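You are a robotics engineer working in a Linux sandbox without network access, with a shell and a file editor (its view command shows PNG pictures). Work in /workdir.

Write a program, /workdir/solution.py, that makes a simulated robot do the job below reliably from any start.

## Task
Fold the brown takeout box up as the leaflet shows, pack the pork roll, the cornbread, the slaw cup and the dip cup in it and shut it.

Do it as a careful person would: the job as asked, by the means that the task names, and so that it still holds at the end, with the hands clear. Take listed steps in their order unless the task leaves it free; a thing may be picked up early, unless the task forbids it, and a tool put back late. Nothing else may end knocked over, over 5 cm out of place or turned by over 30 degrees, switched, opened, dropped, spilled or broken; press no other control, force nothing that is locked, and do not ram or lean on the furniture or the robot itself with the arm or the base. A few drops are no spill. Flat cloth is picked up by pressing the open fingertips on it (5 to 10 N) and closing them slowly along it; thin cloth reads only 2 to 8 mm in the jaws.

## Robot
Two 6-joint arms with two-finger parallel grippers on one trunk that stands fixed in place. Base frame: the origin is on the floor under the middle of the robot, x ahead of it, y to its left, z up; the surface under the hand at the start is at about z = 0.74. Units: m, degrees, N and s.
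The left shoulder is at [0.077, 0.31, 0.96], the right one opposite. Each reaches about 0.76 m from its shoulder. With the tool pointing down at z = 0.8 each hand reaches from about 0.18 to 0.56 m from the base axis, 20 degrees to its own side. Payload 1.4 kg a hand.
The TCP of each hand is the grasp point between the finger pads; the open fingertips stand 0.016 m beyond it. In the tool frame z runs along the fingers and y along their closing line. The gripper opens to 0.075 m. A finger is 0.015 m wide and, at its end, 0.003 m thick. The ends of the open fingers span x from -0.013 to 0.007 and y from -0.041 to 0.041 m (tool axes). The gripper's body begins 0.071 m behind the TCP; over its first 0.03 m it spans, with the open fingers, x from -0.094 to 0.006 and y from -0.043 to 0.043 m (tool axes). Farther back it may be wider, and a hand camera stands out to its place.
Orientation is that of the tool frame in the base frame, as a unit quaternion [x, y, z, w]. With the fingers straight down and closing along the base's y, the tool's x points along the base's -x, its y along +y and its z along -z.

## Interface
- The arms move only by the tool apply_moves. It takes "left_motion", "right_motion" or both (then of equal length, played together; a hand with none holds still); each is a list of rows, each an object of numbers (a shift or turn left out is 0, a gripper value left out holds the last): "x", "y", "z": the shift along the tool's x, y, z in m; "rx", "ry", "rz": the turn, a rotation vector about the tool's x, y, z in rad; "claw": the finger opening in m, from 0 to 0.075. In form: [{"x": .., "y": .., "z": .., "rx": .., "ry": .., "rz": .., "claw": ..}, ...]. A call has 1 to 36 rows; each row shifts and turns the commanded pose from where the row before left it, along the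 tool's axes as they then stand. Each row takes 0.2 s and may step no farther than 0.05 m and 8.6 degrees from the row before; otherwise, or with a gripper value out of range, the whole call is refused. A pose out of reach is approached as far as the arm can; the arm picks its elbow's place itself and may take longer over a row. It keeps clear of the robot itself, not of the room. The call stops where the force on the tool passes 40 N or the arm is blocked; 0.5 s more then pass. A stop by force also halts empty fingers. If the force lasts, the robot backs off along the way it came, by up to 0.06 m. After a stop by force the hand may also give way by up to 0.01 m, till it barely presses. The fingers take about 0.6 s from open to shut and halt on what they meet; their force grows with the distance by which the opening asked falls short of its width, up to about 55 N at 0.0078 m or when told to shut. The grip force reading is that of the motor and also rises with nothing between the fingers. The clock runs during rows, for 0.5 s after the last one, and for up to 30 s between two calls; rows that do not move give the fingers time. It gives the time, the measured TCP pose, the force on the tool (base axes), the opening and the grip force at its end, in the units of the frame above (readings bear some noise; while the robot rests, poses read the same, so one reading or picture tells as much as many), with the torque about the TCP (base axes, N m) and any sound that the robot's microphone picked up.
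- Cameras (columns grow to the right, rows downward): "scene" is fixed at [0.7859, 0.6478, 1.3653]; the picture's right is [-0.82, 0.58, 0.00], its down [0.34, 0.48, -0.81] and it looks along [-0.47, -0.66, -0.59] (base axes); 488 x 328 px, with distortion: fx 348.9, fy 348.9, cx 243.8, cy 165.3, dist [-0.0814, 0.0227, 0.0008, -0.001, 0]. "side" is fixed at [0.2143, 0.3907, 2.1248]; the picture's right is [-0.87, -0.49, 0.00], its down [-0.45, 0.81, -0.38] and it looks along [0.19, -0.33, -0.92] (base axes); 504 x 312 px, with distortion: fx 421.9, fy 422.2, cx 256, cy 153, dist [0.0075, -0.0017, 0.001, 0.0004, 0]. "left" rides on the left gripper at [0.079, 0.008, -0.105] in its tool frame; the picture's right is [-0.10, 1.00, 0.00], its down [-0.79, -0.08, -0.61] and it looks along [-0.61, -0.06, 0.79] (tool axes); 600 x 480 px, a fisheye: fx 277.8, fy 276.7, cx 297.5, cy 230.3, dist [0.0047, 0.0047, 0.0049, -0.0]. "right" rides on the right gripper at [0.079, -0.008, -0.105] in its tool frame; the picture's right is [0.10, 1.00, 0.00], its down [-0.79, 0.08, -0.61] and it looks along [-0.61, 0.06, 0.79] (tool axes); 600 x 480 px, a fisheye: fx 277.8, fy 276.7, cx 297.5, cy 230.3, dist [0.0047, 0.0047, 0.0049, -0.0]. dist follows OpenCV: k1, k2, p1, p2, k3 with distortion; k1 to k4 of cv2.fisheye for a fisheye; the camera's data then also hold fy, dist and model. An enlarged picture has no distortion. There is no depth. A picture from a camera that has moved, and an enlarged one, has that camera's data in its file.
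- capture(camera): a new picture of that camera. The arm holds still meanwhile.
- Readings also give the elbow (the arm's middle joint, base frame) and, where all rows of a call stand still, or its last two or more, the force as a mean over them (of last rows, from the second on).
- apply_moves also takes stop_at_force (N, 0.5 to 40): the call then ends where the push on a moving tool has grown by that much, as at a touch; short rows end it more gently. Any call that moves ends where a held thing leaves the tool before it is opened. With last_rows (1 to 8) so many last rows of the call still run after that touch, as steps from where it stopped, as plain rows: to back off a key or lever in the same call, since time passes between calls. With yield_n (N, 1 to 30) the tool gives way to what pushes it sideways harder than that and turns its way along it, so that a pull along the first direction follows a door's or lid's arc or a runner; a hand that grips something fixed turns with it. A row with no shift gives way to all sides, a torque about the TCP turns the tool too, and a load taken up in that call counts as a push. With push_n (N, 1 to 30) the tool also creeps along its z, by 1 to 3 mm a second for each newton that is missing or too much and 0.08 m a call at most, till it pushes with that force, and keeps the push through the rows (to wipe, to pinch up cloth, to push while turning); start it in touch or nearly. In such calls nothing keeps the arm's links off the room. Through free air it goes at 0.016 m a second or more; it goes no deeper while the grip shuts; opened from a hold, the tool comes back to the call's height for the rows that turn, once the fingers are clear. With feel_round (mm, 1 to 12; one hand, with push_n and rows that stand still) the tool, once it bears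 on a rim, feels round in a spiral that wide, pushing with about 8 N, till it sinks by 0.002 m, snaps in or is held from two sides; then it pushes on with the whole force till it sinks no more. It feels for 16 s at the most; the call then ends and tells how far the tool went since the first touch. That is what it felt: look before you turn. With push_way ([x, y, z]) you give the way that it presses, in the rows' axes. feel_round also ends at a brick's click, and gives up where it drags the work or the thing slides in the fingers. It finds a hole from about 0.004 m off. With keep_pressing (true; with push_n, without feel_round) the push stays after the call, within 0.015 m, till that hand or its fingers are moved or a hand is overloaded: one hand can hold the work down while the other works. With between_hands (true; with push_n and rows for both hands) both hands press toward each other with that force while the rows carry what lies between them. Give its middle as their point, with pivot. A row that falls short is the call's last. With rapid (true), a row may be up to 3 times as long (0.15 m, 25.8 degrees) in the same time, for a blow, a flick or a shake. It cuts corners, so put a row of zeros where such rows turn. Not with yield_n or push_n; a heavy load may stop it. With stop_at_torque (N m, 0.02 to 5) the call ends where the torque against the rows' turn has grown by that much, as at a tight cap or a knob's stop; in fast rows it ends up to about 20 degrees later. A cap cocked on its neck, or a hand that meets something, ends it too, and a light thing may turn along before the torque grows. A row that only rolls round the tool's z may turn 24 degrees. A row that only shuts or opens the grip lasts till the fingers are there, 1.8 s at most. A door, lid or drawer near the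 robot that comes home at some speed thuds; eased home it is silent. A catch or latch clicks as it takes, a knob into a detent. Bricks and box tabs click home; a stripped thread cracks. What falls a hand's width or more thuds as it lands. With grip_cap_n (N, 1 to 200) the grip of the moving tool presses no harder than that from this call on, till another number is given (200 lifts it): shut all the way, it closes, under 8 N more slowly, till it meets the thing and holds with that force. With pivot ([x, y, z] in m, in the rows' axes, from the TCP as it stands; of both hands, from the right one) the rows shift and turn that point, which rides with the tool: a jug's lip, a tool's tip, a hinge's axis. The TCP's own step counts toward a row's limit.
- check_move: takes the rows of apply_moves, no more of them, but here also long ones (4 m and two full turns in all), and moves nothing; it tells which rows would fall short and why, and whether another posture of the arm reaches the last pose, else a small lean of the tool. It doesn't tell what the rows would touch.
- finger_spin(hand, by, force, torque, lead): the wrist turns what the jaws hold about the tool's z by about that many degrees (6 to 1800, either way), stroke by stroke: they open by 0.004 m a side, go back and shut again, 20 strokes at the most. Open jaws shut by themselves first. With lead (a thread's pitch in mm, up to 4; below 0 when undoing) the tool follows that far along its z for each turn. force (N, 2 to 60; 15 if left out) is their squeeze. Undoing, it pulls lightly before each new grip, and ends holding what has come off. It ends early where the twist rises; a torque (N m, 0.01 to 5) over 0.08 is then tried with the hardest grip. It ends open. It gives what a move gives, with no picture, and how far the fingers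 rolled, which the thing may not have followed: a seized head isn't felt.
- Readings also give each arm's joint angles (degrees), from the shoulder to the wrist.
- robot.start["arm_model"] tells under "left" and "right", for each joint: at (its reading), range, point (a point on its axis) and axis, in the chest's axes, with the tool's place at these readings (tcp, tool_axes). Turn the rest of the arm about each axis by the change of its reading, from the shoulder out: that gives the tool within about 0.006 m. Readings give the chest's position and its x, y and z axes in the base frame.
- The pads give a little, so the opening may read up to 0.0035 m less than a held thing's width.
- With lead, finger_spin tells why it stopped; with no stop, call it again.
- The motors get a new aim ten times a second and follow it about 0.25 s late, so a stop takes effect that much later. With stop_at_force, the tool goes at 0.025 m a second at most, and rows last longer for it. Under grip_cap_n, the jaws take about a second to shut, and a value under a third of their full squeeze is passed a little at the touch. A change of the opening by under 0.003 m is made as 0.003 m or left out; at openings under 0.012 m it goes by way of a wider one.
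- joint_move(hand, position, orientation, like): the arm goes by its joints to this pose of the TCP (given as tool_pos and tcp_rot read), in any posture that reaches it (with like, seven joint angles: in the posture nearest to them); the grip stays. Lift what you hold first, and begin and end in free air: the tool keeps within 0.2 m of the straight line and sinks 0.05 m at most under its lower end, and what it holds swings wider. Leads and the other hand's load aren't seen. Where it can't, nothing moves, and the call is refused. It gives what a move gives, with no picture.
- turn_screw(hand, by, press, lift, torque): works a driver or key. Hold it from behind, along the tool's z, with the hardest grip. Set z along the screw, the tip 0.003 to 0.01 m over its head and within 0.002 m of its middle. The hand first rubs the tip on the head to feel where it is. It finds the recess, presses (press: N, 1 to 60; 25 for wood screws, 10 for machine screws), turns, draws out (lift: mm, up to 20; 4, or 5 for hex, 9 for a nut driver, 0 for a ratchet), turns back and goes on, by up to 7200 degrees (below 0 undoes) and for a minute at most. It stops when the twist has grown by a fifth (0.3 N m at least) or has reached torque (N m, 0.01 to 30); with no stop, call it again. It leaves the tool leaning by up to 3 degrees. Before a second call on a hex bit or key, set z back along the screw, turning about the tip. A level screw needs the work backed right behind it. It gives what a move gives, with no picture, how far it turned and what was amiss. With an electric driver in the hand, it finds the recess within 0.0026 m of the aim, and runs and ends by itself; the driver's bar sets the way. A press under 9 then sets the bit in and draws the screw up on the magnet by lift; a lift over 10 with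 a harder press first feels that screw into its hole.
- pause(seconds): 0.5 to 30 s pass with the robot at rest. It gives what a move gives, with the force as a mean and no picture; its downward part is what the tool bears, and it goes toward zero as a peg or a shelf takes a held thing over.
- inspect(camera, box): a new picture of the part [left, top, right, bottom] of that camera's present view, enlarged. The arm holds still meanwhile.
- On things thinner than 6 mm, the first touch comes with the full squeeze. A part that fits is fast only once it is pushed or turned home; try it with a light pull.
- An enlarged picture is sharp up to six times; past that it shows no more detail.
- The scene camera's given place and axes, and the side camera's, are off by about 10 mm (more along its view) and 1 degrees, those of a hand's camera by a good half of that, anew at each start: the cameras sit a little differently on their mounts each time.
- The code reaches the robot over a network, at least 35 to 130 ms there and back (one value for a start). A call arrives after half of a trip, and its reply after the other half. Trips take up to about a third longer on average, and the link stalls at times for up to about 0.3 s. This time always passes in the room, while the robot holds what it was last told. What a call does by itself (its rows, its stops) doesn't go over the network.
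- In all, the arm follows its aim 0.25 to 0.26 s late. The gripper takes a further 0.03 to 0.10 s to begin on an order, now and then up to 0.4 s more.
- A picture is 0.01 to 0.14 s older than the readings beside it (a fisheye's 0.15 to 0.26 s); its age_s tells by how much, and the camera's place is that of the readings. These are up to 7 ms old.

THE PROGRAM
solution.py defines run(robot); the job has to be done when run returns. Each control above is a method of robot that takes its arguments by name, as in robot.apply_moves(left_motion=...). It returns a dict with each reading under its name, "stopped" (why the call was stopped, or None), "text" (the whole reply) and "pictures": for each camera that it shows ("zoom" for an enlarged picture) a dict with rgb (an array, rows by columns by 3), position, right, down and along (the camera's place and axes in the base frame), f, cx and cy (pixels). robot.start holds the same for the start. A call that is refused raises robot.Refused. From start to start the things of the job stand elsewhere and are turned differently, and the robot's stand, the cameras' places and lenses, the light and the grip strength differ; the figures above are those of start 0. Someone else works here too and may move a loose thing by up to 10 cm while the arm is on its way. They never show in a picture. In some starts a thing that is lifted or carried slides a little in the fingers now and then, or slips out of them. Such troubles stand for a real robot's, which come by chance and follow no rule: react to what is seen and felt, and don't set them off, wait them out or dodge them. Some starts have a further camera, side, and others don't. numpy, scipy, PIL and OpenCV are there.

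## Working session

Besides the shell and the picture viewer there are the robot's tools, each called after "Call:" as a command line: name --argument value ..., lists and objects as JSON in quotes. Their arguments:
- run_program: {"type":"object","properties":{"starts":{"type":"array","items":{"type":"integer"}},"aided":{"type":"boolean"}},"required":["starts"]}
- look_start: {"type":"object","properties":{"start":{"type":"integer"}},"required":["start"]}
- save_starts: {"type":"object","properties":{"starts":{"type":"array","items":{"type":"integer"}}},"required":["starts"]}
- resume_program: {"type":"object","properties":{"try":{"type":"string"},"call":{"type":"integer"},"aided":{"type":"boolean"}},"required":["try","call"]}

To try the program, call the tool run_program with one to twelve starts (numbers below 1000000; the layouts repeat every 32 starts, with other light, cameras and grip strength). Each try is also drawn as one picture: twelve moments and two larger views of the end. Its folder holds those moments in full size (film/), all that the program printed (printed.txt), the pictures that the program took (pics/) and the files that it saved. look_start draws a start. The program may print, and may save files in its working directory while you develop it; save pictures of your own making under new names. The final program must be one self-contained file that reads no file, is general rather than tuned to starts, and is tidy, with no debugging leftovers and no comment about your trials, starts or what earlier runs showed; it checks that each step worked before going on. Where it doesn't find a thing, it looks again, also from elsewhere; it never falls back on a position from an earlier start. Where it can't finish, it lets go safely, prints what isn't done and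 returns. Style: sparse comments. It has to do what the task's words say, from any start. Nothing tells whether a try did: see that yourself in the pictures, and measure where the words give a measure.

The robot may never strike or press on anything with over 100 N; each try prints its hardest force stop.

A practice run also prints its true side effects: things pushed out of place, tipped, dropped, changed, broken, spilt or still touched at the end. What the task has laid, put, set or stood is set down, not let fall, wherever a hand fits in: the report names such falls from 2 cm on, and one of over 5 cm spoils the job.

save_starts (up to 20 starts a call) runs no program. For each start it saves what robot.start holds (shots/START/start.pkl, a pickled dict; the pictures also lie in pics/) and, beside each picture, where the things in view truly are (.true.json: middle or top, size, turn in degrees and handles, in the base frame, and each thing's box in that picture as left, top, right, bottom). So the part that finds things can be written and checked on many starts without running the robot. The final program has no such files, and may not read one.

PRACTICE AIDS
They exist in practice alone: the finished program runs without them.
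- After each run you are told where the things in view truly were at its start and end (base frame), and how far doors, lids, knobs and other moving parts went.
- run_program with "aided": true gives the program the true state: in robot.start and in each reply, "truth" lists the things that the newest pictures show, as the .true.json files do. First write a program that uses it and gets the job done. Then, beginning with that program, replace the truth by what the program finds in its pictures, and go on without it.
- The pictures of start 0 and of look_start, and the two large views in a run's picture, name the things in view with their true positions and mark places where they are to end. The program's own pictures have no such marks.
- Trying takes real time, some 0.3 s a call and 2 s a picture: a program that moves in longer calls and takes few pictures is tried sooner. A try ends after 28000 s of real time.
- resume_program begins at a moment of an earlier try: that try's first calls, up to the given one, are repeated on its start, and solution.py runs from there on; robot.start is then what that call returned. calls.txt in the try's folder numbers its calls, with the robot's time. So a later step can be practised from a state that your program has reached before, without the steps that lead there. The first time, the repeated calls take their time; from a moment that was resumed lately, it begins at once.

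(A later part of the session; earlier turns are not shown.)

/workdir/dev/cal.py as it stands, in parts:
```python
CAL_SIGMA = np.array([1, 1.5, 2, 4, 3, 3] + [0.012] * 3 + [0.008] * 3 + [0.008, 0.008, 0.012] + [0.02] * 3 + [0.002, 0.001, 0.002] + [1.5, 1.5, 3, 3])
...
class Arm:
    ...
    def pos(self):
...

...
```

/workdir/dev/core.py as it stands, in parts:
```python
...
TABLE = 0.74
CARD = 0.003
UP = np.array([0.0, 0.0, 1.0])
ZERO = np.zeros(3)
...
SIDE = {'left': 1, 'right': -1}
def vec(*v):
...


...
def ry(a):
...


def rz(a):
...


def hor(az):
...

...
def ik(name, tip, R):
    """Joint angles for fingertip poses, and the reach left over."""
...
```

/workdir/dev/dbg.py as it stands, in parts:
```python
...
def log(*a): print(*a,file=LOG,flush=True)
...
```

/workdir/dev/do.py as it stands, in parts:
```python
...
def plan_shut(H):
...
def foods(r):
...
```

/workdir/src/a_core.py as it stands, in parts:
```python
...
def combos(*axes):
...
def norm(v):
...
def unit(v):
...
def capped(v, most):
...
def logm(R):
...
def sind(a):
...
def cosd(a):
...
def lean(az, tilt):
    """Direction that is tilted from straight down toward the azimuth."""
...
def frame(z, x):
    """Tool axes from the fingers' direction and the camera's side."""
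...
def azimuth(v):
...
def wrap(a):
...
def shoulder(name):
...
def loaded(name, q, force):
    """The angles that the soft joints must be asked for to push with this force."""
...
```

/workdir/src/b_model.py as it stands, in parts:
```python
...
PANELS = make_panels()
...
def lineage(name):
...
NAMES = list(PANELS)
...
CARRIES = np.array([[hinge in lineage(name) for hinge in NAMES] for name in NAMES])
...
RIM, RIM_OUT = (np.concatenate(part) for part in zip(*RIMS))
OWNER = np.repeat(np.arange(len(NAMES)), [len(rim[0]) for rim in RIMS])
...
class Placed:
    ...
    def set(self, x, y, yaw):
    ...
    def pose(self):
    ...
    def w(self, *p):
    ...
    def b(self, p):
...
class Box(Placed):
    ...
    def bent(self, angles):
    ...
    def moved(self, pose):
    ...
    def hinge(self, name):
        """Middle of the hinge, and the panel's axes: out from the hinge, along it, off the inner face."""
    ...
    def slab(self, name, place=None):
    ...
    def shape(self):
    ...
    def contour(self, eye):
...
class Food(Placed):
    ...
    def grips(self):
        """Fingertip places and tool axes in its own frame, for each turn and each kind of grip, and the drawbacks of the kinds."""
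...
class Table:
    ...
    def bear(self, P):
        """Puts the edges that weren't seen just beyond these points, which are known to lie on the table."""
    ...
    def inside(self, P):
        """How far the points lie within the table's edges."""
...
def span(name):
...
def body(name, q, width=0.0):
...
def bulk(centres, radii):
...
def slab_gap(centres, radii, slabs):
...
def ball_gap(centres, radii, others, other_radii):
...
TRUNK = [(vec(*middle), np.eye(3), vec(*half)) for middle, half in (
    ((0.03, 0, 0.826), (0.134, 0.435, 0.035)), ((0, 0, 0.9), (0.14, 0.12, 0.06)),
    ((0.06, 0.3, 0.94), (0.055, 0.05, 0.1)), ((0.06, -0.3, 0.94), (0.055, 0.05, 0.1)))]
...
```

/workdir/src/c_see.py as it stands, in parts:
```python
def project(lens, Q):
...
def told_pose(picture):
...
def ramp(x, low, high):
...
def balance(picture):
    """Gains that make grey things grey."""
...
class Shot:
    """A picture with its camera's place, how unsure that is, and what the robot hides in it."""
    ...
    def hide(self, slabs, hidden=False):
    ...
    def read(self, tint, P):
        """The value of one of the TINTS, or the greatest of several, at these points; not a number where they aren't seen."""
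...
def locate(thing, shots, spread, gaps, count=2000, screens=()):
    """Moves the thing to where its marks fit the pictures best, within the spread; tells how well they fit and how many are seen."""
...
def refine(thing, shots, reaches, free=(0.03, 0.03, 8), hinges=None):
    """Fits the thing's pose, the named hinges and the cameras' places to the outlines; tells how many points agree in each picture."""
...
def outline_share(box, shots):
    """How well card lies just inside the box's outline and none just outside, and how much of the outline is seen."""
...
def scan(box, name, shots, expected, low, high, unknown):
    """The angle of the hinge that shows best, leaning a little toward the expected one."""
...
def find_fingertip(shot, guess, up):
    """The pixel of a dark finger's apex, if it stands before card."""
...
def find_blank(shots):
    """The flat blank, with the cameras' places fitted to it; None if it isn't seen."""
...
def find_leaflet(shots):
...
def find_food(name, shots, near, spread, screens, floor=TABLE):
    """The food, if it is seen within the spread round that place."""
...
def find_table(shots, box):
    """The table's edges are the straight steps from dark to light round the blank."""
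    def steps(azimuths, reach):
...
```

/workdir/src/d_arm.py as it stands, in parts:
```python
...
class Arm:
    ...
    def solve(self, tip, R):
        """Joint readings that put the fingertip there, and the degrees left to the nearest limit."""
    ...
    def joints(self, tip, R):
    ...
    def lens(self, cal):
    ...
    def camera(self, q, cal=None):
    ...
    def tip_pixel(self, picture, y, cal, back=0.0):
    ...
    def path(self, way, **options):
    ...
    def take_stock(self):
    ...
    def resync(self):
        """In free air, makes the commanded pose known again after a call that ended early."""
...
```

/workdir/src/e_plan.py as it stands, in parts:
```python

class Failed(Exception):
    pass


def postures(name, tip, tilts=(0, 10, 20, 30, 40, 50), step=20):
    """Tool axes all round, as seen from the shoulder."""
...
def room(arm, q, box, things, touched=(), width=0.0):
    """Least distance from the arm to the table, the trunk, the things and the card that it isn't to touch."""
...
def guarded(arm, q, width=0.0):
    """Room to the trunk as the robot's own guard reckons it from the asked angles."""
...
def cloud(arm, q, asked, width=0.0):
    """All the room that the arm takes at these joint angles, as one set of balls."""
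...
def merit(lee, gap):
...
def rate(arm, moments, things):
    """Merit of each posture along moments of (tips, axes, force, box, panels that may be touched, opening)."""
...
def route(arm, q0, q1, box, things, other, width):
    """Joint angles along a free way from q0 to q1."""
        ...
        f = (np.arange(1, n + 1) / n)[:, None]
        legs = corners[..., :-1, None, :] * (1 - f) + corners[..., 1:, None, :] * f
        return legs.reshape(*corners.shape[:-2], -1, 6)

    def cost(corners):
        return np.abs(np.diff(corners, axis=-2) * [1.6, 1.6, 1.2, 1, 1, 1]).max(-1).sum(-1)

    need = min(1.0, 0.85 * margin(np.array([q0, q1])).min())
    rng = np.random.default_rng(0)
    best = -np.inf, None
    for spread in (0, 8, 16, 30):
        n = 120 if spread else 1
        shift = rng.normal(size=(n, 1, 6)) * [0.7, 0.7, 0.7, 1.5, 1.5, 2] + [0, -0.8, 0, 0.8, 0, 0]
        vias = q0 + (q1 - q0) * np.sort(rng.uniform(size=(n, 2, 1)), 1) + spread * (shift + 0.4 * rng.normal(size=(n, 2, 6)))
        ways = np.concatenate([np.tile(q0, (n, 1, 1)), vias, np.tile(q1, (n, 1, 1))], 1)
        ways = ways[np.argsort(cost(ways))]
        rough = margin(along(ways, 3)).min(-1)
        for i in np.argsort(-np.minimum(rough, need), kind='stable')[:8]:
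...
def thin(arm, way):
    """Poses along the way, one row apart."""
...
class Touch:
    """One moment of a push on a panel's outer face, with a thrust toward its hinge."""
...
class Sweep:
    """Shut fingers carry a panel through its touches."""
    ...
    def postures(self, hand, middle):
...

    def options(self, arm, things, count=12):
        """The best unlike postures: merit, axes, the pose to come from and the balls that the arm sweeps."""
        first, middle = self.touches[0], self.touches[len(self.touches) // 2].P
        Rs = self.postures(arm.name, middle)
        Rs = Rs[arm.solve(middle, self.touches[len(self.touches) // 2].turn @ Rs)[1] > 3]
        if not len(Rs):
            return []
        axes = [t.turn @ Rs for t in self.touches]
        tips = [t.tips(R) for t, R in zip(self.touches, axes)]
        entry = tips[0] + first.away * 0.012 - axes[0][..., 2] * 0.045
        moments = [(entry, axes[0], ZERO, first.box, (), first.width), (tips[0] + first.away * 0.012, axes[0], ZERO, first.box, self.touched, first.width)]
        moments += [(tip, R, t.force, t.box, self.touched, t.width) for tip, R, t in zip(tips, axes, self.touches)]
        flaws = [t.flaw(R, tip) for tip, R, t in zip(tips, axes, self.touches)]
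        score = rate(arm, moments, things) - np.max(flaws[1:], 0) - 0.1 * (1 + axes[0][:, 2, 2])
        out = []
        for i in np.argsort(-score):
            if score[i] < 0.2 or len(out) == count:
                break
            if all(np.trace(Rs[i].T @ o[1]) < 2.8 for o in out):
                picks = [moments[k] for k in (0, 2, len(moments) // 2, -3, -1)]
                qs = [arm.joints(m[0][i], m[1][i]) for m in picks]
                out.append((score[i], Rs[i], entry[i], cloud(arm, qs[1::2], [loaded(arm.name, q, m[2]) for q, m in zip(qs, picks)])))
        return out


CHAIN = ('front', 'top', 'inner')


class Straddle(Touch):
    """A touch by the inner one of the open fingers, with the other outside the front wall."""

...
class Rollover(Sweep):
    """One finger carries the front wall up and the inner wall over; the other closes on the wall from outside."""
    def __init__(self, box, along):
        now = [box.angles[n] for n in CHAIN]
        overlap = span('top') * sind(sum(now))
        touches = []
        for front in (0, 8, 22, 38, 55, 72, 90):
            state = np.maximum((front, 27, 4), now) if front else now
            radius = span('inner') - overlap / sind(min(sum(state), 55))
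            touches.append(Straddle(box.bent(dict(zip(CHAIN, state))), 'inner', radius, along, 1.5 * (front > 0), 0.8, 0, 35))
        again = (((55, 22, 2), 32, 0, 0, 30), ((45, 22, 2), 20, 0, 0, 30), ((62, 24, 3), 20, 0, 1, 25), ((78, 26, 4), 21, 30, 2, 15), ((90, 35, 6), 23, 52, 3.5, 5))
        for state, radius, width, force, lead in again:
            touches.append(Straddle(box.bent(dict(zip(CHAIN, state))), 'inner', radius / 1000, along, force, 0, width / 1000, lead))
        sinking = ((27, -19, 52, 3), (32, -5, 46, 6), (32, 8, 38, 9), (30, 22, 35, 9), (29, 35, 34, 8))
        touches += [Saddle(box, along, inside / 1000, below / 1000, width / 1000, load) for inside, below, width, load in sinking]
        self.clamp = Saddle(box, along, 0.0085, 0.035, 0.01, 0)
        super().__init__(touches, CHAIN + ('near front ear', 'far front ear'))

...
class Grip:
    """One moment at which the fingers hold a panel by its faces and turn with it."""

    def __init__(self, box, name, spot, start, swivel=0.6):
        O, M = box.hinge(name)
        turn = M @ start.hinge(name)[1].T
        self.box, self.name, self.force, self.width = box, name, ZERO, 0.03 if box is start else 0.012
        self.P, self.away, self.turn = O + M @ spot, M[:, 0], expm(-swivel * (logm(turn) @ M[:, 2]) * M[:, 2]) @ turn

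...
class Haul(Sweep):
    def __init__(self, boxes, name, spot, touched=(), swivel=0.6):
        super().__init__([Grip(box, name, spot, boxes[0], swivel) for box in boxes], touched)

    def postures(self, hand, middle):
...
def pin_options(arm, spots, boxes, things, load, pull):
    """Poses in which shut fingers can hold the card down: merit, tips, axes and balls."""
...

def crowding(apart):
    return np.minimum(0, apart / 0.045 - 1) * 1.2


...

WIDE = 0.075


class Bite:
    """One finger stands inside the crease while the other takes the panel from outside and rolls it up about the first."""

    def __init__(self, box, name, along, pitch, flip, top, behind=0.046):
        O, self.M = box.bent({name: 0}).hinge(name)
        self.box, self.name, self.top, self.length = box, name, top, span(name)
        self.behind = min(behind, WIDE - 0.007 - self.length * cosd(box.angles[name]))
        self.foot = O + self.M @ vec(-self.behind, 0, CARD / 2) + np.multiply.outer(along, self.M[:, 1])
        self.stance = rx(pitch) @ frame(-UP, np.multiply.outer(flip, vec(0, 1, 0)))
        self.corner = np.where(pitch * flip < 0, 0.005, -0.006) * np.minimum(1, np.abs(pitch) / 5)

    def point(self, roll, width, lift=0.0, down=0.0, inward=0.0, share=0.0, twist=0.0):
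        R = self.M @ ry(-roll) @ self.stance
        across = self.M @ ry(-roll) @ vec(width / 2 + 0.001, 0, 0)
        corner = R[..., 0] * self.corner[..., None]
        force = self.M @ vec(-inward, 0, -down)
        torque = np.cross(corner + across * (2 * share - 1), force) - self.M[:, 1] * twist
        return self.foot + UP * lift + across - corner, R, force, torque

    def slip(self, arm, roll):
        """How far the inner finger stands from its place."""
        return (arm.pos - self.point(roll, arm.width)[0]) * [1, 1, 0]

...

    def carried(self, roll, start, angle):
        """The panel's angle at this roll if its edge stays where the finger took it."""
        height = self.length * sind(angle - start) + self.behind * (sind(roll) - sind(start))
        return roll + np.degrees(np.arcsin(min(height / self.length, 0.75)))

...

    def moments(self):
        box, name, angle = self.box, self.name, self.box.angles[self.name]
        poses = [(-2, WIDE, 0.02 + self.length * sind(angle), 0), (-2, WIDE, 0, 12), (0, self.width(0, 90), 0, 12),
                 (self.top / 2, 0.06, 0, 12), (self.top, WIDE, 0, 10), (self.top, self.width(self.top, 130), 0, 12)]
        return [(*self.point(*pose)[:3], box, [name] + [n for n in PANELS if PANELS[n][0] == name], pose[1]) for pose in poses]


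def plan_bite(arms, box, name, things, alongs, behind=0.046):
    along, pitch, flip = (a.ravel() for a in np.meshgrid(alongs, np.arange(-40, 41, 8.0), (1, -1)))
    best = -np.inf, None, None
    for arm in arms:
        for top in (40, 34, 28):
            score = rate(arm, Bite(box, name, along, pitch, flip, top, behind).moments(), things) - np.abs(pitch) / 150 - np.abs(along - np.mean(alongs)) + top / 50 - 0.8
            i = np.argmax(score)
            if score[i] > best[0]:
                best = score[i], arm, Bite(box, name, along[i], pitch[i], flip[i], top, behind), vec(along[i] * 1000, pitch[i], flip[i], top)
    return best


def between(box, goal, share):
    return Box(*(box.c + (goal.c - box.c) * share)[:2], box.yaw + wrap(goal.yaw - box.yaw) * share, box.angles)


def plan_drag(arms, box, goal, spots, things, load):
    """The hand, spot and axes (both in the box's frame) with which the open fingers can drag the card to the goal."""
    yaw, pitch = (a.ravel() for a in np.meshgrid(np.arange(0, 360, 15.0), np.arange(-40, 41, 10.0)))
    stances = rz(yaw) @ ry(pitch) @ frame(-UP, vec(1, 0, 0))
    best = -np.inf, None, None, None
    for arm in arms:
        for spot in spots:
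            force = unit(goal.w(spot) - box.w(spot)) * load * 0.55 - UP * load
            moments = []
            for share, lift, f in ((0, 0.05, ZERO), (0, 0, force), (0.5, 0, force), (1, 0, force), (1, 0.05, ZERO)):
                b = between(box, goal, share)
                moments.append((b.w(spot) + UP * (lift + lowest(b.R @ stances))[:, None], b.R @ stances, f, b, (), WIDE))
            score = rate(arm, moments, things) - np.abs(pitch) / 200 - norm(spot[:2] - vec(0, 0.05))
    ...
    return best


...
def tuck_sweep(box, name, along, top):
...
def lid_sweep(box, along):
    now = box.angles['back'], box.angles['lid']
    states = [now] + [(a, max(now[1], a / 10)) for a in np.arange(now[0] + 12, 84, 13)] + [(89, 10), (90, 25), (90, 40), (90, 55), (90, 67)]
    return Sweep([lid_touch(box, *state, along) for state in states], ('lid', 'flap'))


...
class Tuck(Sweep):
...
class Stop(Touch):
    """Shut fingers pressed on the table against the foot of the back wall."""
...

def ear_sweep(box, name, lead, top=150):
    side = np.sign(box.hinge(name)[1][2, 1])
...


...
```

```bash
cd /workdir; python3 - <<'E'
import re
f='src/e_plan.py'; s=open(f).read()
def sub(a,b):
    global s
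    assert s.count(a)==1,(s.count(a),a); s=s.replace(a,b)
sub('''class Failed(Exception):
    pass


''','''Option = namedtuple('Option', 'merit arm sweep R entry balls')
Pair = namedtuple('Pair', 'merit option spot grip')
Plan = namedtuple('Plan', 'merit arm how')
NO_PLAN = Plan(-np.inf, None, None)
CHAIN = 'front', 'top', 'inner'
FRONT_EARS, BACK_EARS = ('far front ear', 'near front ear'), ('far back ear', 'near back ear')


''')
s=re.sub(r'\(a\.ravel\(\) for a in np\.meshgrid\((.*)\)\)\n',r'combos(\1)\n',s)
sub("    rng = np.random.default_rng(0)\n",""); s=s.replace('rng.','RANDOM.')
sub("CHAIN = ('front', 'top', 'inner')\n\n\n","")
sub("WIDE = 0.075\n\n\n","")
sub('''    def options(self, arm, things, count=12):
        """The best unlike postures: merit, axes, the pose to come from and the balls that the arm sweeps."""''','''    def options(self, arm, things, count):
        """The best unlike postures, each with the place to come from and the balls that the arm sweeps."""''')
sub("o[1]) < 2.8","o.R) < 2.8")
sub("out.append((score[i], Rs[i], entry[i], cloud(","out.append(Option(score[i], arm, self, Rs[i], entry[i], cloud(")
sub('''        return out


class Straddle''','''        return out


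def choices(arm, sweeps, things, count):
    return sorted((option for sweep in sweeps for option in sweep.options(arm, things, count)), key=lambda o: -o.merit)


class Straddle''')
sub('''        overlap = span('top') * sind(sum(now))
        touches = []
        for front in (0, 8, 22, 38, 55, 72, 90):
            state = np.maximum((front, 27, 4), now) if front else now
''','''        overlap = span('top') * sind(min(sum(now), 55))
        touches = []
        for front in [0] + [a for a in (8, 22, 38, 55, 72, 90) if a > now[0]]:
            state = np.maximum((front, 27, 4), now) if front else now
''')
sub('''        sinking = ((27, -19''','''        if now[1] + now[2] > 100:
            touches = []
        sinking = ((27, -19''')
sub("CHAIN + ('near front ear', 'far front ear'))","CHAIN + FRONT_EARS)")
a=s.index('def crowding'); b=s.index('class Bite')
s=s[:a]+'''def crowding(gap):
    return np.minimum(0, gap / 0.045 - 1) * 1.2


def plan_pair(arms, sweeps, spots, load, things):
    """Plans, the best first, for one hand to sweep while the other holds the card down."""
    plans, best = [], -1
    touches = sweeps[0].touches
    boxes = [touches[k].box for k in (0, len(touches) // 2, -1)]
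    pull = capped(-max((t.force * [1, 1, 0] for t in touches), key=norm), 0.45 * load)
    for arm in arms:
        options = [o for o in choices(arm, sweeps, things, 12)[:16] if o.merit > best] if best < 0.7 and spots else []
        if not options:
            continue
        held, tips, Rs, centres, radii = pin_options(arm.other, spots, boxes, things, load, pull)
        for option in options if len(held) else []:
            twist = np.max([np.abs(np.cross(t.P - tips, t.force)[:, 2]) for t in option.sweep.touches], 0)
            total = np.minimum(held, option.merit) + 0.2 * (held + option.merit - 2) - 0.6 * twist
            if total.max() < best - 0.1:
                continue
            bound = total + crowding(ball_gap(*bulk(centres[:, 1], radii), *bulk(*option.balls)))
            order, top = np.argsort(-bound), None
            for part in np.split(order[:240], range(20, min(240, len(order)), 20)):
                if top and bound[part[0]] < max(top.merit + 0.02, best - 0.1):
                    break
                both = total[part] + crowding(ball_gap(centres[part], radii, *option.balls).min(-1))
                k = np.argmax(both)
                if not top or both[k] > top.merit:
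                    top = Pair(both[k], option, tips[part[k]], Rs[part[k]])
            plans.append(top)
            best = max(best, top.merit)
    return sorted(plans, key=lambda p: -p.merit)


'''+s[b:]
sub('''    def __init__(self, box, name, along, pitch, flip, top, behind=0.046):
        O, self.M = box.bent({name: 0}).hinge(name)
        self.box, self.name, self.top, self.length = box, name, top, span(name)
        self.behind = min(behind, WIDE - 0.007 - self.length * cosd(box.angles[name]))
''','''    def __init__(self, box, name, along, pitch, flip, top):
        O, self.M = box.bent({name: 0}).hinge(name)
        self.box, self.name, self.top, self.length = box, name, top, span(name)
        self.behind = 0.009 if name == 'top' else 0.011
''')
a=s.index("    def carried(self, roll"); b=s.index("    def moments(self)")
s=s[:a]+s[b:]
sub("def point(self, roll, width, lift=0.0, down=0.0, inward=0.0, share=0.0, twist=0.0):","def point(self, roll, width, lift=0.0, down=0.0, inward=0.0, share=0.0, twist=0.0, **more):")
sub("return self.foot + UP * lift + across - corner, R, force, torque","return Point(self.foot + UP * lift + across - corner, R, force, torque, **more)")
sub("self.point(roll, arm.width)[0])","self.point(roll, arm.width).tip)")
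a=s.index('def plan_bite'); b=s.index('def between')
s=s[:a]+'''def plan_bite(arms, box, name, things):
    along, pitch, flip = combos(vec(-1, 0, 1) * (0.04 if name in ('near', 'far') else 0.02), np.arange(-40, 41, 8.0), (1, -1))
    best = NO_PLAN
    for arm in arms:
        for top in (40, 34, 28):
            score = rate(arm, Bite(box, name, along, pitch, flip, top).moments(), things) - np.abs(pitch) / 150 - np.abs(along) + top / 50 - 0.8
            i = np.argmax(score)
            if score[i] > best.merit:
                best = Plan(score[i], arm, Bite(box, name, along[i], pitch[i], flip[i], top))
    return best


'''+s[b:]
sub('''def plan_drag(arms, box, goal, spots, things, load):
    """The hand, spot and axes (both in the box's frame) with which the open fingers can drag the card to the goal."""''','''def plan_drag(arms, box, goal, table, things, load):
    """The hand, and the spot and axes in the box's frame, with which the open fingers can drag the card to the goal."""''')
sub('''    best = -np.inf, None, None, None
    for arm in arms:
        for spot in spots:
''','''    spots = [vec(0, y, CARD) for y in (0, 0.05, 0.12, 0.2) if min(table.inside(b.w(0, y, 0)) for b in (box, goal)) > 0.05]
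    best = NO_PLAN
    for arm in arms:
        for spot in spots:
''')
sub('''            if score[i] > best[0]:
                best = score[i], arm, spot, stances[i]
    return best
''','''            if score[i] > best.merit:
                best = Plan(score[i], arm, (spot, stances[i]))
    return best


def plan_haul(arms, box, goal, things):
    """How a hand can pull the box to the goal by its locked front wall."""
    boxes = [between(box, goal, share) for share in np.linspace(0, 1, 5)]
    hauls = [Haul(boxes, 'front', vec(0.028, along, 0.003), CHAIN + FRONT_EARS, 0) for along in (0, 0.025, -0.025)]
    plans = [Plan(o.merit - abs(o.sweep.spot[1]) * 6, arm, o) for arm in arms for o in choices(arm, hauls, things, 1)]
    return max(plans, key=lambda p: p.merit, default=NO_PLAN)
''')
sub('''    def __init__(self, box, name, spot, start, swivel=0.6):''','''    def __init__(self, box, name, spot, start, swivel):''')
sub('''    def __init__(self, boxes, name, spot, touched=(), swivel=0.6):
        super().__init__([Grip(box, name, spot, boxes[0], swivel) for box in boxes], touched)
''','''    def __init__(self, boxes, name, spot, touched, swivel):
        super().__init__([Grip(box, name, spot, boxes[0], swivel) for box in boxes], touched)
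        self.spot = spot
''')
sub('''    states = [now] + [(a, max(now[1], a / 10)) for a in np.arange(now[0] + 12, 84, 13)] + [(89, 10), (90, 25), (90, 40), (90, 55), (90, 67)]
''','''    states = [now] + [(a, max(now[1], a / 10)) for a in [*np.arange(now[0] + 12, 84, 13), 89]] + [(90, a) for a in (25, 40, 55) if a > now[1] + 4] + [(90, 67)]
''')
a=s.index('def ear_sweep')
s=s[:a]+'''def plan_shut(arms, box, things):
    """One hand carries the lid over and then stands behind the box while the other tucks the flap in."""
    def clearest(options, clouds, tuck):
        scores = [option.merit + crowding(ball_gap(*balls, *tuck.balls)) for option, balls in zip(options, clouds)]
        return max(scores), options[np.argmax(scores)]

    best, forces = NO_PLAN, (ZERO, -UP * 8, -UP * 8 - box.R[:, 1] * 3)
    backing = [Sweep([Stop(box, along, force) for force in forces], ('back',) + BACK_EARS) for along in (-0.03, 0, 0.03)]
    for arm in arms:
        presses = choices(arm, [lid_sweep(box, along) for along in (-0.05, 0, 0.05)], things, 8) if best.merit < 0.7 else []
        tucks = choices(arm.other, [Tuck(box, along) for along in (-0.04, 0, 0.04)], things, 6) if presses else []
        stops = choices(arm, backing, things, 6) if tucks else []
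        ends = [arm.joints(o.sweep.touches[-1].tips(o.R), o.R) for o in presses]
        ends = [cloud(arm, q, q) for q in ends]
        for tuck in tucks if stops else []:
            (pressing, press), (stopping, stop) = clearest(presses, ends, tuck), clearest(stops, [o.balls for o in stops], tuck)
            total = min(tuck.merit, pressing, stopping) + 0.1 * (tuck.merit + pressing + stopping - 3)
            if total > best.merit:
                best = Plan(total, arm, (press, tuck, stop))
    return best


def ear_sweep(box, name, lead):
    side = np.sign(box.hinge(name)[1][2, 1])
    angles = np.linspace(box.angles[name], 150, 8)
    return Sweep([Touch(box.bent({name: a}), name, 0.044, -side * 0.012, np.interp(a - angles[0], (0, 30, 150), (0, 0.5, 0.8)), lead=lead) for a in angles])


def upright_sweep(box, name, along):
    angles = np.linspace(box.angles[name], 98, 4)
    return Sweep([Touch(box.bent({name: a}), name, 0.04, along, force) for a, force in zip(angles, (0, 1, 1.5, 2))])


def pair_job(box, name):
    """The sweeps that would fold this panel, the spots at which the card can be held down meanwhile, and the force for that."""
    def spots(xs, ys):
        return list(box.w(np.c_[(*combos(xs, ys, CARD),)]))

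    if name in ('near', 'far'):
        sweep = upright_sweep if max(box.angles[f'{name} {end} ear'] for end in ('front', 'back')) > 40 else wall_sweep
        return [sweep(box, name, a) for a in (-0.03, 0, 0.03)], spots((-0.04, 0.04), (-0.17, -0.13, -0.06, 0, 0.13, 0.2)), 10
    if name in FRONT_EARS + BACK_EARS:
        return [ear_sweep(box, name, lead) for lead in (12, 1)], spots((-0.05, 0.05), (-0.18, -0.12, -0.05, 0.05, 0.12, 0.2)), 8
    if name == 'top':
        return [Rollover(box, a) for a in (-0.02, 0, 0.02)], spots((-0.05, 0, 0.05), (0, 0.03, 0.06)), 10
    if name == 'back':
        boxes = [box] + [box.bent({'back': a, 'lid': a / 10}) for a in (10, 20, 32, 45, 58) if a > box.angles['back'] + 3]
        hauls = [Haul(boxes, wing, vec(0.028, side * a, 0), (wing,), 0.8) for wing, side in (('near wing', 1), ('far wing', -1)) for a in (-0.03, -0.01)]
        return hauls, spots((-0.05, -0.025, 0.025, 0.05), (0.01,)) + spots((-0.078, 0.078), (0.025,)), 10
    top, ys = (108, (0.17, 0.2, 0.23)) if name == 'flap' else (165, (0.17, 0.2, 0.23, 0.27))
    return [tuck_sweep(box, name, a, top) for a in (-0.02, 0, 0.02)], spots((-0.04, 0, 0.04), ys), 12


LOW, HIGH = 0.02, 0.075


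def stations(food, goal, turn):
    """The food at short steps along its way."""
    shares = np.linspace(0, 1, 3 + int(norm(goal.c - food.c) / 0.025))
    return [Food(food.name, *(food.c + (goal.c - food.c) * share)[:2], food.yaw + turn * share) for share in shares]


def heights(arm, stops, tip, R, box, things):
    """How high the food is carried at each stop: low wherever that is free."""
    q = arm.joints(np.array([at.w(tip) for at in stops]) + UP * LOW, np.array([at.R for at in stops]) @ R)
    free = slab_gap(np.array([at.balls()[0] for at in stops]) + UP * LOW, stops[0].balls()[1], box.slabs() + things) > 0.012
    free = np.r_[True, free & (room(arm, q, box, things, (), stops[0].loose) > 0.008), True]
    return np.where(free[:-2] & free[1:-1] & free[2:], LOW, HIGH)


def plan_carry(arms, food, goals, box, things):
    """The hand that best takes the food to one of the goals, with its grip in the food's frame, that goal and the turn on the way."""
    tips, Rs, flaws = food.grips()

    def merits(arm, at, kinds, width):
        P, Q = at.w(tips[:, kinds]).reshape(-1, 3), (at.R @ Rs[:, kinds]).reshape(-1, 3, 3)
        score = rate(arm, [(P + UP * z, Q, ZERO, box, (), width) for z in (0, 0.025, 0.05)], things).reshape(len(tips), -1)
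        return np.where(score > 0.3, score, -np.inf)

    best = NO_PLAN
    for arm in arms:
        take = merits(arm, food, slice(None), food.wide)
        kinds = [k for k in np.argsort(flaws - take.max(0))[:30] if take[:, k].max() - flaws[k] > best.merit]
        for rank, goal in enumerate(goals if kinds else []):
            turns = goal.yaw - food.yaw + food.turns() - food.turns()[:, None]
            swing = azimuth(goal.c - shoulder(arm.name)) - azimuth(food.c - shoulder(arm.name))
            both = np.minimum(take[:, None, kinds], merits(arm, goal, kinds, food.loose)) - flaws[kinds] - np.abs(wrap(turns - swing))[..., None] / 900 - rank / 40
            for i, j, k in zip(*np.unravel_index(np.argsort(-both, None)[:12], both.shape)):
                if both[i, j, k] <= best.merit:
                    break
                tip, R, turn = tips[i, kinds[k]], Rs[i, kinds[k]], swing + wrap(turns[i, j] - swing)
                stops = stations(food, goal, turn)
                P = np.array([at.w(tip) for at in stops]) + np.outer(heights(arm, stops, tip, R, box, things), UP)
                if rate(arm, [(P, np.array([at.R for at in stops]) @ R, ZERO, box, (), food.loose)], things).min() > 0.3:
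                    best = Plan(both[i, j, k], arm, (tip, R, goal, turn))
    return best


def in_view(arm, q, lens, P):
    """Which of the points the hand's camera sees past the hand."""
    eye, axes = arm.camera(q)
    uv = project(lens, (P - eye[:, None]) @ axes) - [lens['cx'], lens['cy']]
    return (norm(uv) < lens['f']) & (uv[..., 1] > 15 - lens['cy']) & (uv[..., 1] < np.maximum(10, np.abs(uv[..., 0]) - 110))


def plan_rest(arm, lens, target, box, things, eyes, other):
    """Where the arm can wait with its camera on the target, out of the fixed cameras' views and of the other arm's way."""
    x, y, z, roll = combos(np.arange(0.2, 0.56, 0.07), np.arange(-0.04, 0.6, 0.07) * SIDE[arm.name], (0.89, 0.95, 1.01, 1.07), np.arange(0, 360, 30))
    tips = np.c_[x, y, z]
    q, lee = arm.solve(tips, frame(target - tips, vec(1, 0.01, 0)) @ rz(roll) @ ry(8))
    q, tips, lee = q[lee > 6], tips[lee > 6], lee[lee > 6]
    P = np.r_[box.rim()[::12], target + hor(np.arange(0, 360, 30)) * 0.1]
    P = P[norm(P - target) < 0.2]
    centres, radii = bulk(*arm.body(q, WIDE, screen))
    score = merit(lee, np.minimum(room(arm, q, box, things, (), WIDE), guarded(arm, q, WIDE)) / 4) * 2 + 2 * crowding(ball_gap(centres, radii, *other) / 2.2)
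    for eye in eyes:
        offsets = centres - np.float32(eye)
        score -= 1.5 * (offsets @ np.float32(unit(P - eye).T) > np.sqrt(norm(offsets) ** 2 - radii ** 2)[..., None]).any(1).mean(1)
    score += in_view(arm, q, lens, P).mean(1) - 1.5 * np.abs(norm(tips - target) - 0.25) - np.abs(q - arm.q).max(1) / 400
    return q[np.argmax(score - 4 * np.maximum(0, 0.16 - SIDE[arm.name] * (tips - target)[:, 1]))]


def plan_views(arm, lens, box, things, count):
    """Unlike postures from which the hand's camera sees much of the blank's outline; from the first ones, card lies behind the fingertips."""
    qs = []
    for spot in box.w([(0, y, 0) for y in (-0.12, -0.04, 0.04, 0.12, 0.2)]):
        Rs = postures(arm.name, spot, (0, 15, 30, 45))
        for back in (0.13, 0.18, 0.24):
            q, lee = arm.solve(spot - Rs @ vec(RANDOM.uniform(-0.6, 0), 0, 1) * back, Rs)
            qs.append(q[lee > 10])
    q = np.concatenate(qs)
    q = q[in_view(arm, q, lens, box.contour(box.c + 100 * UP)[0][::4]).mean(1) > 0.45]
    q = q[(room(arm, q, box, things, (), WIDE) > 0.03) & (guarded(arm, q, WIDE) > 0.03)]
    if len(q) < count:
        raise Failed(f'the {arm.name} hand can\\'t look at the blank')
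    (tip, R), eye = arm.pose(q), arm.camera(q)[0]
    rays = tip - eye + R[..., 1] * vec(-0.06, 0.06)[:, None, None]
    hits = np.abs(box.b(eye + rays * ((TABLE - eye[:, 2]) / rays[..., 2])[..., None]) - [0, 0.08, 0])
    backed = ((hits[..., 0] < np.where(hits[..., 1] < 0.2, 0.13, 0.08)) & (hits[..., 1] < 0.24)).sum(0)
    scaled, picks = q / [20, 20, 30, 40, 35, 60], []
    unlike = norm(scaled - scaled.mean(0))
    for k in range(count):
        picks.append(np.argmax(unlike + 10 * backed * (k < 3)))
        unlike = np.min([norm(scaled - scaled[i]) for i in picks], 0)
    tour = [arm.q]
    while picks:
        tour.append(q[picks.pop(np.argmin(np.abs(q[picks] - tour[-1]).max(1)))])
    return tour[1:]


# For each step: the oval of places that suit its hinge, the angle that a nip must give first, the angle that is enough, and where it comes to rest.
Step = namedtuple('Step', 'middle radii nip enough rest')
STEPS = {
    'near': Step((0.34, -0.05), (0.1, 0.22), 13, 84, 89),
    'far': Step((0.45, -0.08), (0.15, 0.22), 13, 84, 89),
    'far front ear': Step((0.43, 0.03), (0.1, 0.25), 0, 72, 85),
    'near front ear': Step((0.36, 0.05), (0.14, 0.22), 0, 72, 85),
    'far back ear': Step((0.43, -0.14), (0.14, 0.22), 0, 72, 85),
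    'near back ear': Step((0.36, -0.1), (0.085, 0.27), 0, 72, 85),
    'top': Step((0.42, 0.07), (0.11, 0.22), 21, 0, 81),
    'pack': Step((0.4, 0.02), (0.1, 0.15), 0, 0, 0),
    'far wing': Step((0.4, -0.14), (0.13, 0.17), 13, 90, 95),
    'near wing': Step((0.32, -0.08), (0.08, 0.17), 13, 90, 95),
    'flap': Step((0.36, -0.18), (0.11, 0.19), 13, 58, 66),
    'back': Step((0.35, -0.1), (0.11, 0.22), 0, 14, 18),
    'shut': Step((0.38, -0.03), (0.08, 0.15), 0, 0, 0),
}
LOCKED = {'front': 90, 'top': 81, 'inner': 98} | dict.fromkeys(FRONT_EARS, 90)


def outcome(step):
    return LOCKED if step == 'top' else {step: STEPS[step].rest} if step in PANELS else {}


def claim(step, box):
    """The slabs that the box, and the fingers that work on it, take up on the table."""
    if step not in PANELS or not STEPS[step].nip:
        return box.shape()
    O, M = box.bent({step: 0}).hinge(step)
    return box.shape() + [(O + M[:, 0] * span(step), M, vec(0.035, 0.04, 0.02))]


def site(step, box, poses, leaflet, table, foods):
    """For each pose of the box: how far it is from suiting the step, the room left to what can't be moved, and the room to each food."""
    origin, turns, places = box.moved((0, 0, 0)), np.float32(rz(-poses[:, 2])), np.float32(poses * [1, 1, 0])[:, None]
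    rule, fixed = STEPS[step], leaflet.slabs()

    def placed(P):
        return np.float32(np.reshape(P, (-1, 3))) @ turns + places

    O, M = origin.bent({step: 0}).hinge(step) if step in PANELS else (origin.c, None)
    rim = origin.rim()[::4]
    moving = CARRIES[OWNER[::4], NAMES.index({'pack': 'front', 'shut': 'back'}.get(step, step))]
    raised = np.r_[rim[moving], rim[rim[:, 2] > TABLE + 0.04]] * [1, 1, 0] + UP * 0.82
    gaps = [slab_gap(placed(rim), 0.015, fixed), slab_gap(placed(O), 0.11 if rule.nip else 0.06, fixed), slab_gap(placed(raised), 0.01, TRUNK[:1]),
            table.inside(placed(origin.w(PANELS['base'][3]))).min(-1) - 0.005]
    if rule.nip:
        gaps.append(table.inside(placed(O + M[:, 0] * 0.071))[:, 0])
    rooms = [slab_gap((np.float32(food.balls()[0]) - places) @ turns.transpose(0, 2, 1), food.balls()[1], claim(step, origin)) for food in foods]
    return norm((placed(O)[:, 0, :2] - rule.middle) / rule.radii), np.min(gaps, 0), np.reshape(rooms, (-1, len(poses)))


MOVE, ROOMY = 0.6, 0.022


def itinerary(steps, box, leaflet, table, foods):
    """Poses for the box, and for each step the box as it then stands and the cost of doing that step and the later ones from each pose."""
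    poses = np.r_[[box.pose], np.c_[(*combos(np.arange(0.25, 0.58, 0.02), np.arange(-0.33, 0.26, 0.02), table.yaw + np.arange(-24, 25, 8)),)]]
    poses = poses[np.r_[True, site('pack', box, poses[1:], leaflet, table, [])[1] > -0.12]]
    boxes = [box]
    for step in steps[:-1]:
        boxes.append(boxes[-1].bent(outcome(step)))
    costs, later = [], 0
    for k in reversed(range(len(steps))):
        far, gap, rooms = site(steps[k], boxes[k], poses, leaflet, table, foods if 'pack' in steps[k:] else [])
        cost = later + far ** 2 * 0.5 + 10 * np.maximum(0, far - 0.9) + 200 * np.maximum(0, 0.008 - gap) + 0.5 * ramp(-rooms, -0.035, -ROOMY).sum(0)
        costs.insert(0, cost + np.abs(wrap(poses[:, 2] - table.yaw)) / 300)
        later = np.minimum(costs[0], costs[0].min() + MOVE)
    return poses, boxes, costs


def shelves(food, claimed, things, table):
    """Free places for the food within easy reach, the nearest first."""
    x, y, yaw = combos(np.arange(0.2, 0.72, 0.015), np.arange(-0.45, 0.6, 0.015), food.yaw + vec(0, 45, 90, 135) if food.long else food.yaw)
    places = np.c_[x, y, TABLE + 0 * x]
    centres, radii = food.balls()
    centres = np.float32(food.b(centres) @ rz(-yaw) + places[:, None])
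    gap = np.min([table.inside(centres).min(-1) - 0.035, slab_gap(centres, radii, claimed) - ROOMY - 0.005, slab_gap(centres, radii, things) - 0.025,
                  slab_gap(centres, radii, TRUNK) - 0.06], 0)
    reach = np.min([norm((places - shoulder(name))[:, :2]) for name in SIDE], 0)
    cost = norm(places - food.c) + 3 * np.maximum(0, reach - 0.52) + 8 * np.maximum(0, 0.02 - gap) + np.abs(yaw - food.yaw) / 3000
    found = []
    for i in np.argsort(cost):
        if gap[i] > 0 and len(found) < 6 and all(norm(places[i] - other.c) > 0.05 for other in found):
            found.append(Food(food.name, x[i], y[i], yaw[i]))
    return found
'''
open(f,'w').write(s)
E
cat > src/f_cell.py <<'E'


# How unsure the places of a fixed camera and of a hand's camera are, in metres and radians.
ROUGH, FINE = ((0.012, 0.02), (0.012, 0.07)), ((0.0005, 0.001), (0.002, 0.006))
REACHES = 0.04, 0.025, 0.015, 0.008, 0.004, 0.002


class Cell:
    """What is known of the things on the table, and the moves and pictures by which it is learnt."""

    def __init__(self, robot):
        self.robot, self.lenses = robot, robot.start['pictures']
        self.arms = Arm(robot, 'right'), Arm(robot, 'left')
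        self.arms[0].other, self.arms[1].other = self.arms[::-1]
        self.gains = {name: balance(picture) for name, picture in self.lenses.items()}
        self.fixed = {name: told_pose(picture) for name, picture in self.lenses.items() if name not in SIDE}
        self.box, self.leaflet, self.table = Box(0.4, 0, 180), None, None
        self.foods, self.packed, self.focus = {}, {}, vec(0, 0.05, 0.02)

    def contents(self, box):
        return [Food(name, *box.w(x, y, 0)[:2], box.yaw + turn, TABLE + CARD) for name, (x, y, turn) in self.packed.items()]

    def things(self, but=(), box=None):
        """The slabs that the arms must keep off; till all is surveyed, they are taken generously."""
        slabs = self.leaflet.slabs() if self.leaflet else []
        if not self.table:
            return [(middle, R, half + 0.025) for middle, R, half in slabs] + [(vec(0.5, 0, TABLE), np.eye(3), vec(1, 1, 0.045))]
        return slabs + [slab for food in [*self.foods.values(), *self.contents(box or self.box)] if food.name not in but for slab in food.slabs()]

    def balls(self, arm):
        return cloud(arm, arm.q, ik(arm.name, *arm.cmd)[0], arm.claw)

    def way_to(self, arm, tip, R, claw=0.0, other=None):
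        way = route(arm, arm.q, arm.joints(tip, R), self.box, self.things(), other or self.balls(arm.other), max(claw, arm.claw))
        return np.r_[[arm.q], way]

    def travel(self, arm, tip, R, claw=0.0, way=None):
        if arm.adrift:
            arm.resync()
        arm.shift, arm.bias, arm.burden = ZERO, np.zeros(6), ZERO
        arm.take_stock()
        way = self.way_to(arm, tip, R, claw) if way is None else way
        arm.path([Point(*pose, claw=claw) for pose in thin(arm, way)], step=0.048, turn=8.4, grip_cap_n=200)

    def rest(self, arm, target, others=()):
        other = [np.concatenate(part) for part in zip(bulk(*self.balls(arm.other)), *others)]
        q = plan_rest(arm, self.lenses[arm.name], target, self.box, self.things(), [eye for eye, _ in self.fixed.values()], other)
        self.travel(arm, *arm.pose(q), arm.claw)
        arm.watched = target

    def watch(self, arms=None, target=None):
        target = self.box.w(self.focus) if target is None else target
        for arm in arms or sorted(self.arms, key=lambda a: -a.pos[2]):
            if arm.watched is None or norm(arm.watched - target) > 0.1:
                self.rest(arm, target)

    def make_way(self, arm, balls):
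        if ball_gap(*self.balls(arm), *balls) < 0.06:
            self.rest(arm, self.box.w(self.focus), [bulk(*balls)])

    def clear_for(self, arm, poses):
        """Gets the other arm out of the way of this one's points."""
        q = np.array([arm.joints(*point[:2]) for point in poses])
        self.make_way(arm.other, cloud(arm, q, [loaded(arm.name, a, point[2]) for a, point in zip(q, poses)], WIDE))

    def shot(self, name, doubts=FINE, zoom=None, picture=None):
        """A new picture; of a fixed camera, the part that shows the given points."""
        arm = {arm.name: arm for arm in self.arms}.get(name)
        eye, R = arm.camera(arm.q) if arm else self.fixed[name]
        if zoom is not None and not arm:
            uv, size = project(self.lenses[name], (zoom - eye) @ R), np.array(self.lenses[name]['rgb'].shape[1::-1])
            part = np.r_[np.clip(uv.min(0) - 10, 0, size - 60), np.clip(uv.max(0) + 10, 60, size)]
            picture = self.robot.inspect(camera=name, box=part.astype(int).tolist())['pictures']['zoom']
        picture = picture or self.robot.capture(camera=name)['pictures'][name]
        balls = [np.concatenate(part) for part in zip(*(a.body(a.q, a.width, screen) for a in self.arms))]
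        return Shot(picture, (eye, R), doubts[bool(arm)], self.gains[name], balls, TRUNK)

    def shots(self, P, hands=None):
        return [self.shot(name, zoom=P) for name in [*self.fixed, *(arm.name for arm in hands or self.arms)]]

    def find_things(self):
        """Finds the blank and the leaflet roughly, from other places if need be."""
        shots = [self.shot(name, ROUGH, picture=picture) for name, picture in self.lenses.items()]
        for y, turn in ((0.42, 20), (0.22, 0), (0.32, 45), (None, None)):
            box = find_blank(shots)
            self.leaflet = find_leaflet(shots) if box else None
            if self.leaflet:
                self.box = box
                return
            for arm in self.arms if y else ():
                self.travel(arm, vec(0.27, y * SIDE[arm.name], 1.0), rz(-turn * SIDE[arm.name]) @ frame(lean(0, 15), hor(180)), WIDE)
            shots = [self.shot(name, ROUGH) for name in self.lenses]
        raise Failed('the blank and its leaflet are not to be seen')

    def calibrate(self):
        """Learns each arm's errors from its camera's views of the blank."""
        views, tips = {}, {}
        for arm in self.arms:
            views[arm], seen = [], {1: [], -1: []}
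            tour = plan_views(arm, self.lenses[arm.name], self.box, self.things(), 8)
            self.make_way(arm.other, cloud(arm, tour, tour, WIDE))
            for q in tour:
                self.travel(arm, *arm.pose(q), WIDE)
                shot = self.shot(arm.name, ROUGH)
                count = refine(self.box, [shot], REACHES, ZERO)[0]
                if count >= 45:
                    views[arm].append((arm.q, self.box.b(shot.eye), self.box.R.T @ shot.R))
                for side in seen:
                    y = side * (arm.width / 2 + 0.0013)
                    guess, lower = (arm.tip_pixel(shot.lens, y, arm.cal, back) for back in (0, 0.01))
                    uv = find_fingertip(shot, guess, guess - lower)
                    seen[side] += [] if uv is None else [(y, *uv)]
                log('   view', arm.name, q, count, [len(a) for a in seen.values()])  #D
            tips[arm] = [np.median(found, 0) for found in seen.values() if found]
            if len(views[arm]) < 5 or not tips[arm]:
                raise Failed(f'the {arm.name} camera has seen too little of the blank')
        note('views', views={a.name: views[a] for a in views}, tips={a.name: tips[a] for a in tips}, box=self.box.pose)  #D
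        misfit = calibrate(self.arms, self.box, views, tips, self.lenses)
        log('   misfit %.2f' % misfit, self.box.pose * [1000, 1000, 1], *[a.cal / CAL_SIGMA for a in self.arms])  #D
        if misfit > 2:
            raise Failed('the views of the blank disagree')

    def survey(self):
        """Brings the cameras and the arms into one frame and finds all things in it."""
        self.find_things()
        self.calibrate()
        self.watch()
        for name in self.fixed:
            shot = self.shot(name, ROUGH, self.box.rim() + np.resize(hor(vec(0, 120, 240)), (len(RIM), 3)) * 0.04)
            count = refine(self.box, [shot], REACHES, ZERO)[0]
            log('   fixed', name, count, (shot.eye - self.fixed[name][0]) * 1000, np.degrees(logm(shot.R @ self.fixed[name][1].T)))  #D
            self.fixed[name] = (shot.eye, shot.R) if count > 50 else None
        self.fixed = {name: pose for name, pose in self.fixed.items() if pose}
        shots = [self.shot(name) for name in [*self.fixed, *SIDE]]
        locate(self.leaflet, shots, (0.03, 0.03, 5), (0.02, 0.012, 0.008), 1000)
        table = find_table(shots[:len(self.fixed)] or shots, self.box)
        self.find_foods(Food.KINDS, self.box.w(0, -0.36, 0), 0.3)
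        table.bear(np.concatenate([self.box.w(PANELS['base'][3]), [self.leaflet.c]] + [food.balls()[0] for food in self.foods.values()]))
        self.table = table

    def spot(self, name, shots, near, spread, floor=TABLE):
        """Looks for one food in the pictures."""
        screens = self.box.slabs() + [slab for food in [*self.foods.values(), *self.contents(self.box)] if food.name != name for slab in food.slabs()]
        found = find_food(name, shots, near, spread, screens, floor)
        note('food', name=name, shots=shots, near=near, spread=spread, screens=screens, floor=floor, found=found, box=self.box, leaflet=self.leaflet)  #D
        return found

    def find_foods(self, names, near, spread):
        """Finds the foods on the table round that place, else further off."""
        names = sorted(names, key=lambda name: name == 'pork roll')
        for shift, wider in ((ZERO, 0), (vec(0, 0.15, 0), 0.1), (vec(0.1, -0.15, 0), 0.2), (vec(-0.1, 0, 0), 0.3)):
            self.watch(target=near + shift)
            shots = self.shots(near + hor(np.arange(0, 360, 45)) * (spread + wider))
            for name in list(names):
                self.foods.pop(name, None)
                for shot in shots:
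                    shot.hide(self.leaflet.slabs() + [self.box.slab(panel) for panel in PANELS if panel != 'base' or name == 'pork roll'])
                found = self.spot(name, shots, near, spread + wider)
                if found:
                    self.foods[name] = found
                    names.remove(name)
            if not names:
                return
        raise Failed(f'the {names[0]} is not to be seen')

    def look(self, turned=(), spread=0.0, hands=None):
        """Fits the box to new pictures: its pose within the spread, and the hinges that may have turned far."""
        if not hands:
            self.watch()
        shots = self.shots(np.concatenate([self.box.rim() + shift * (spread + 0.02) for shift in (UP, *hor(vec(0, 120, 240)))]), hands)
        for shot in shots:
            shot.hide(self.things())
        note('look', shots=shots, box=self.box, turned=turned, spread=spread, things=self.things(), still=bool(hands))  #D
        seen = fit_box(self.box, shots, turned, spread) or fit_box(self.box, shots, turned, 0.13)
        seen = judge(self, seen)  #D
        if not seen:
            raise Failed('the box is not to be made out')

    def glance(self, arm):
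        """Checks from close by that the box is where it was, and takes up the arm's small error."""
        shot = self.shot(arm.name)
        shot.hide(self.things())
        note('glance', shots=[shot], box=self.box, things=self.things(), arm=arm.name, tip=arm.pos)  #D
        tip, box = (arm.pos - shot.eye) @ shot.R, self.box.bent({})
        count = refine(box, [shot], (0.008, 0.004, 0.002), ZERO, {name: 2 for name in NAMES if box.angles[name]})[0]
        share, seen = outline_share(box, [shot])
        log('   glance', arm.name, count, '%.2f' % share, seen, (shot.eye + shot.R @ tip - arm.pos) * 1000)  #D
        share = 1  #D
        if seen > 40 and share < 0.3:
            raise Failed('the box has moved')
        if count > 30:
            arm.shift = arm.shift + capped(shot.eye + shot.R @ tip - arm.pos, 0.005)
E
cat >> src/c_see.py <<'E'


def fit_box(box, shots, turned, spread):
    """Fits the box's pose and hinges to the pictures; tells whether they agree with it."""
    trial, shots = box.bent({}), [copy.copy(shot) for shot in shots]
    if spread:
        locate(trial, shots, (spread, spread, 250 * spread), (0.025, 0.015, 0.008) if spread > 0.05 else (0.012, 0.008), int(30000 * spread))
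        refine(trial, shots, (0.012, 0.006))
    for k, name in enumerate(turned):
        trial.angles[name] = scan(trial, name, shots, trial.angles[name], 0, 130, [n for n in turned[k + 1:] if name in lineage(n)])
    refine(trial, shots, (0.008, 0.004, 0.002), hinges={name: 4 for name in NAMES if trial.angles[name] and name != 'inner'})
    share, seen = outline_share(trial, shots)
    log('   fit %.2f' % share, seen)  #D
    if share < 0.5 or seen < 60:
        return False
    box.set(*trial.pose)
    box.angles.update(trial.angles)
    return True
E
```

```text
(no output)
```

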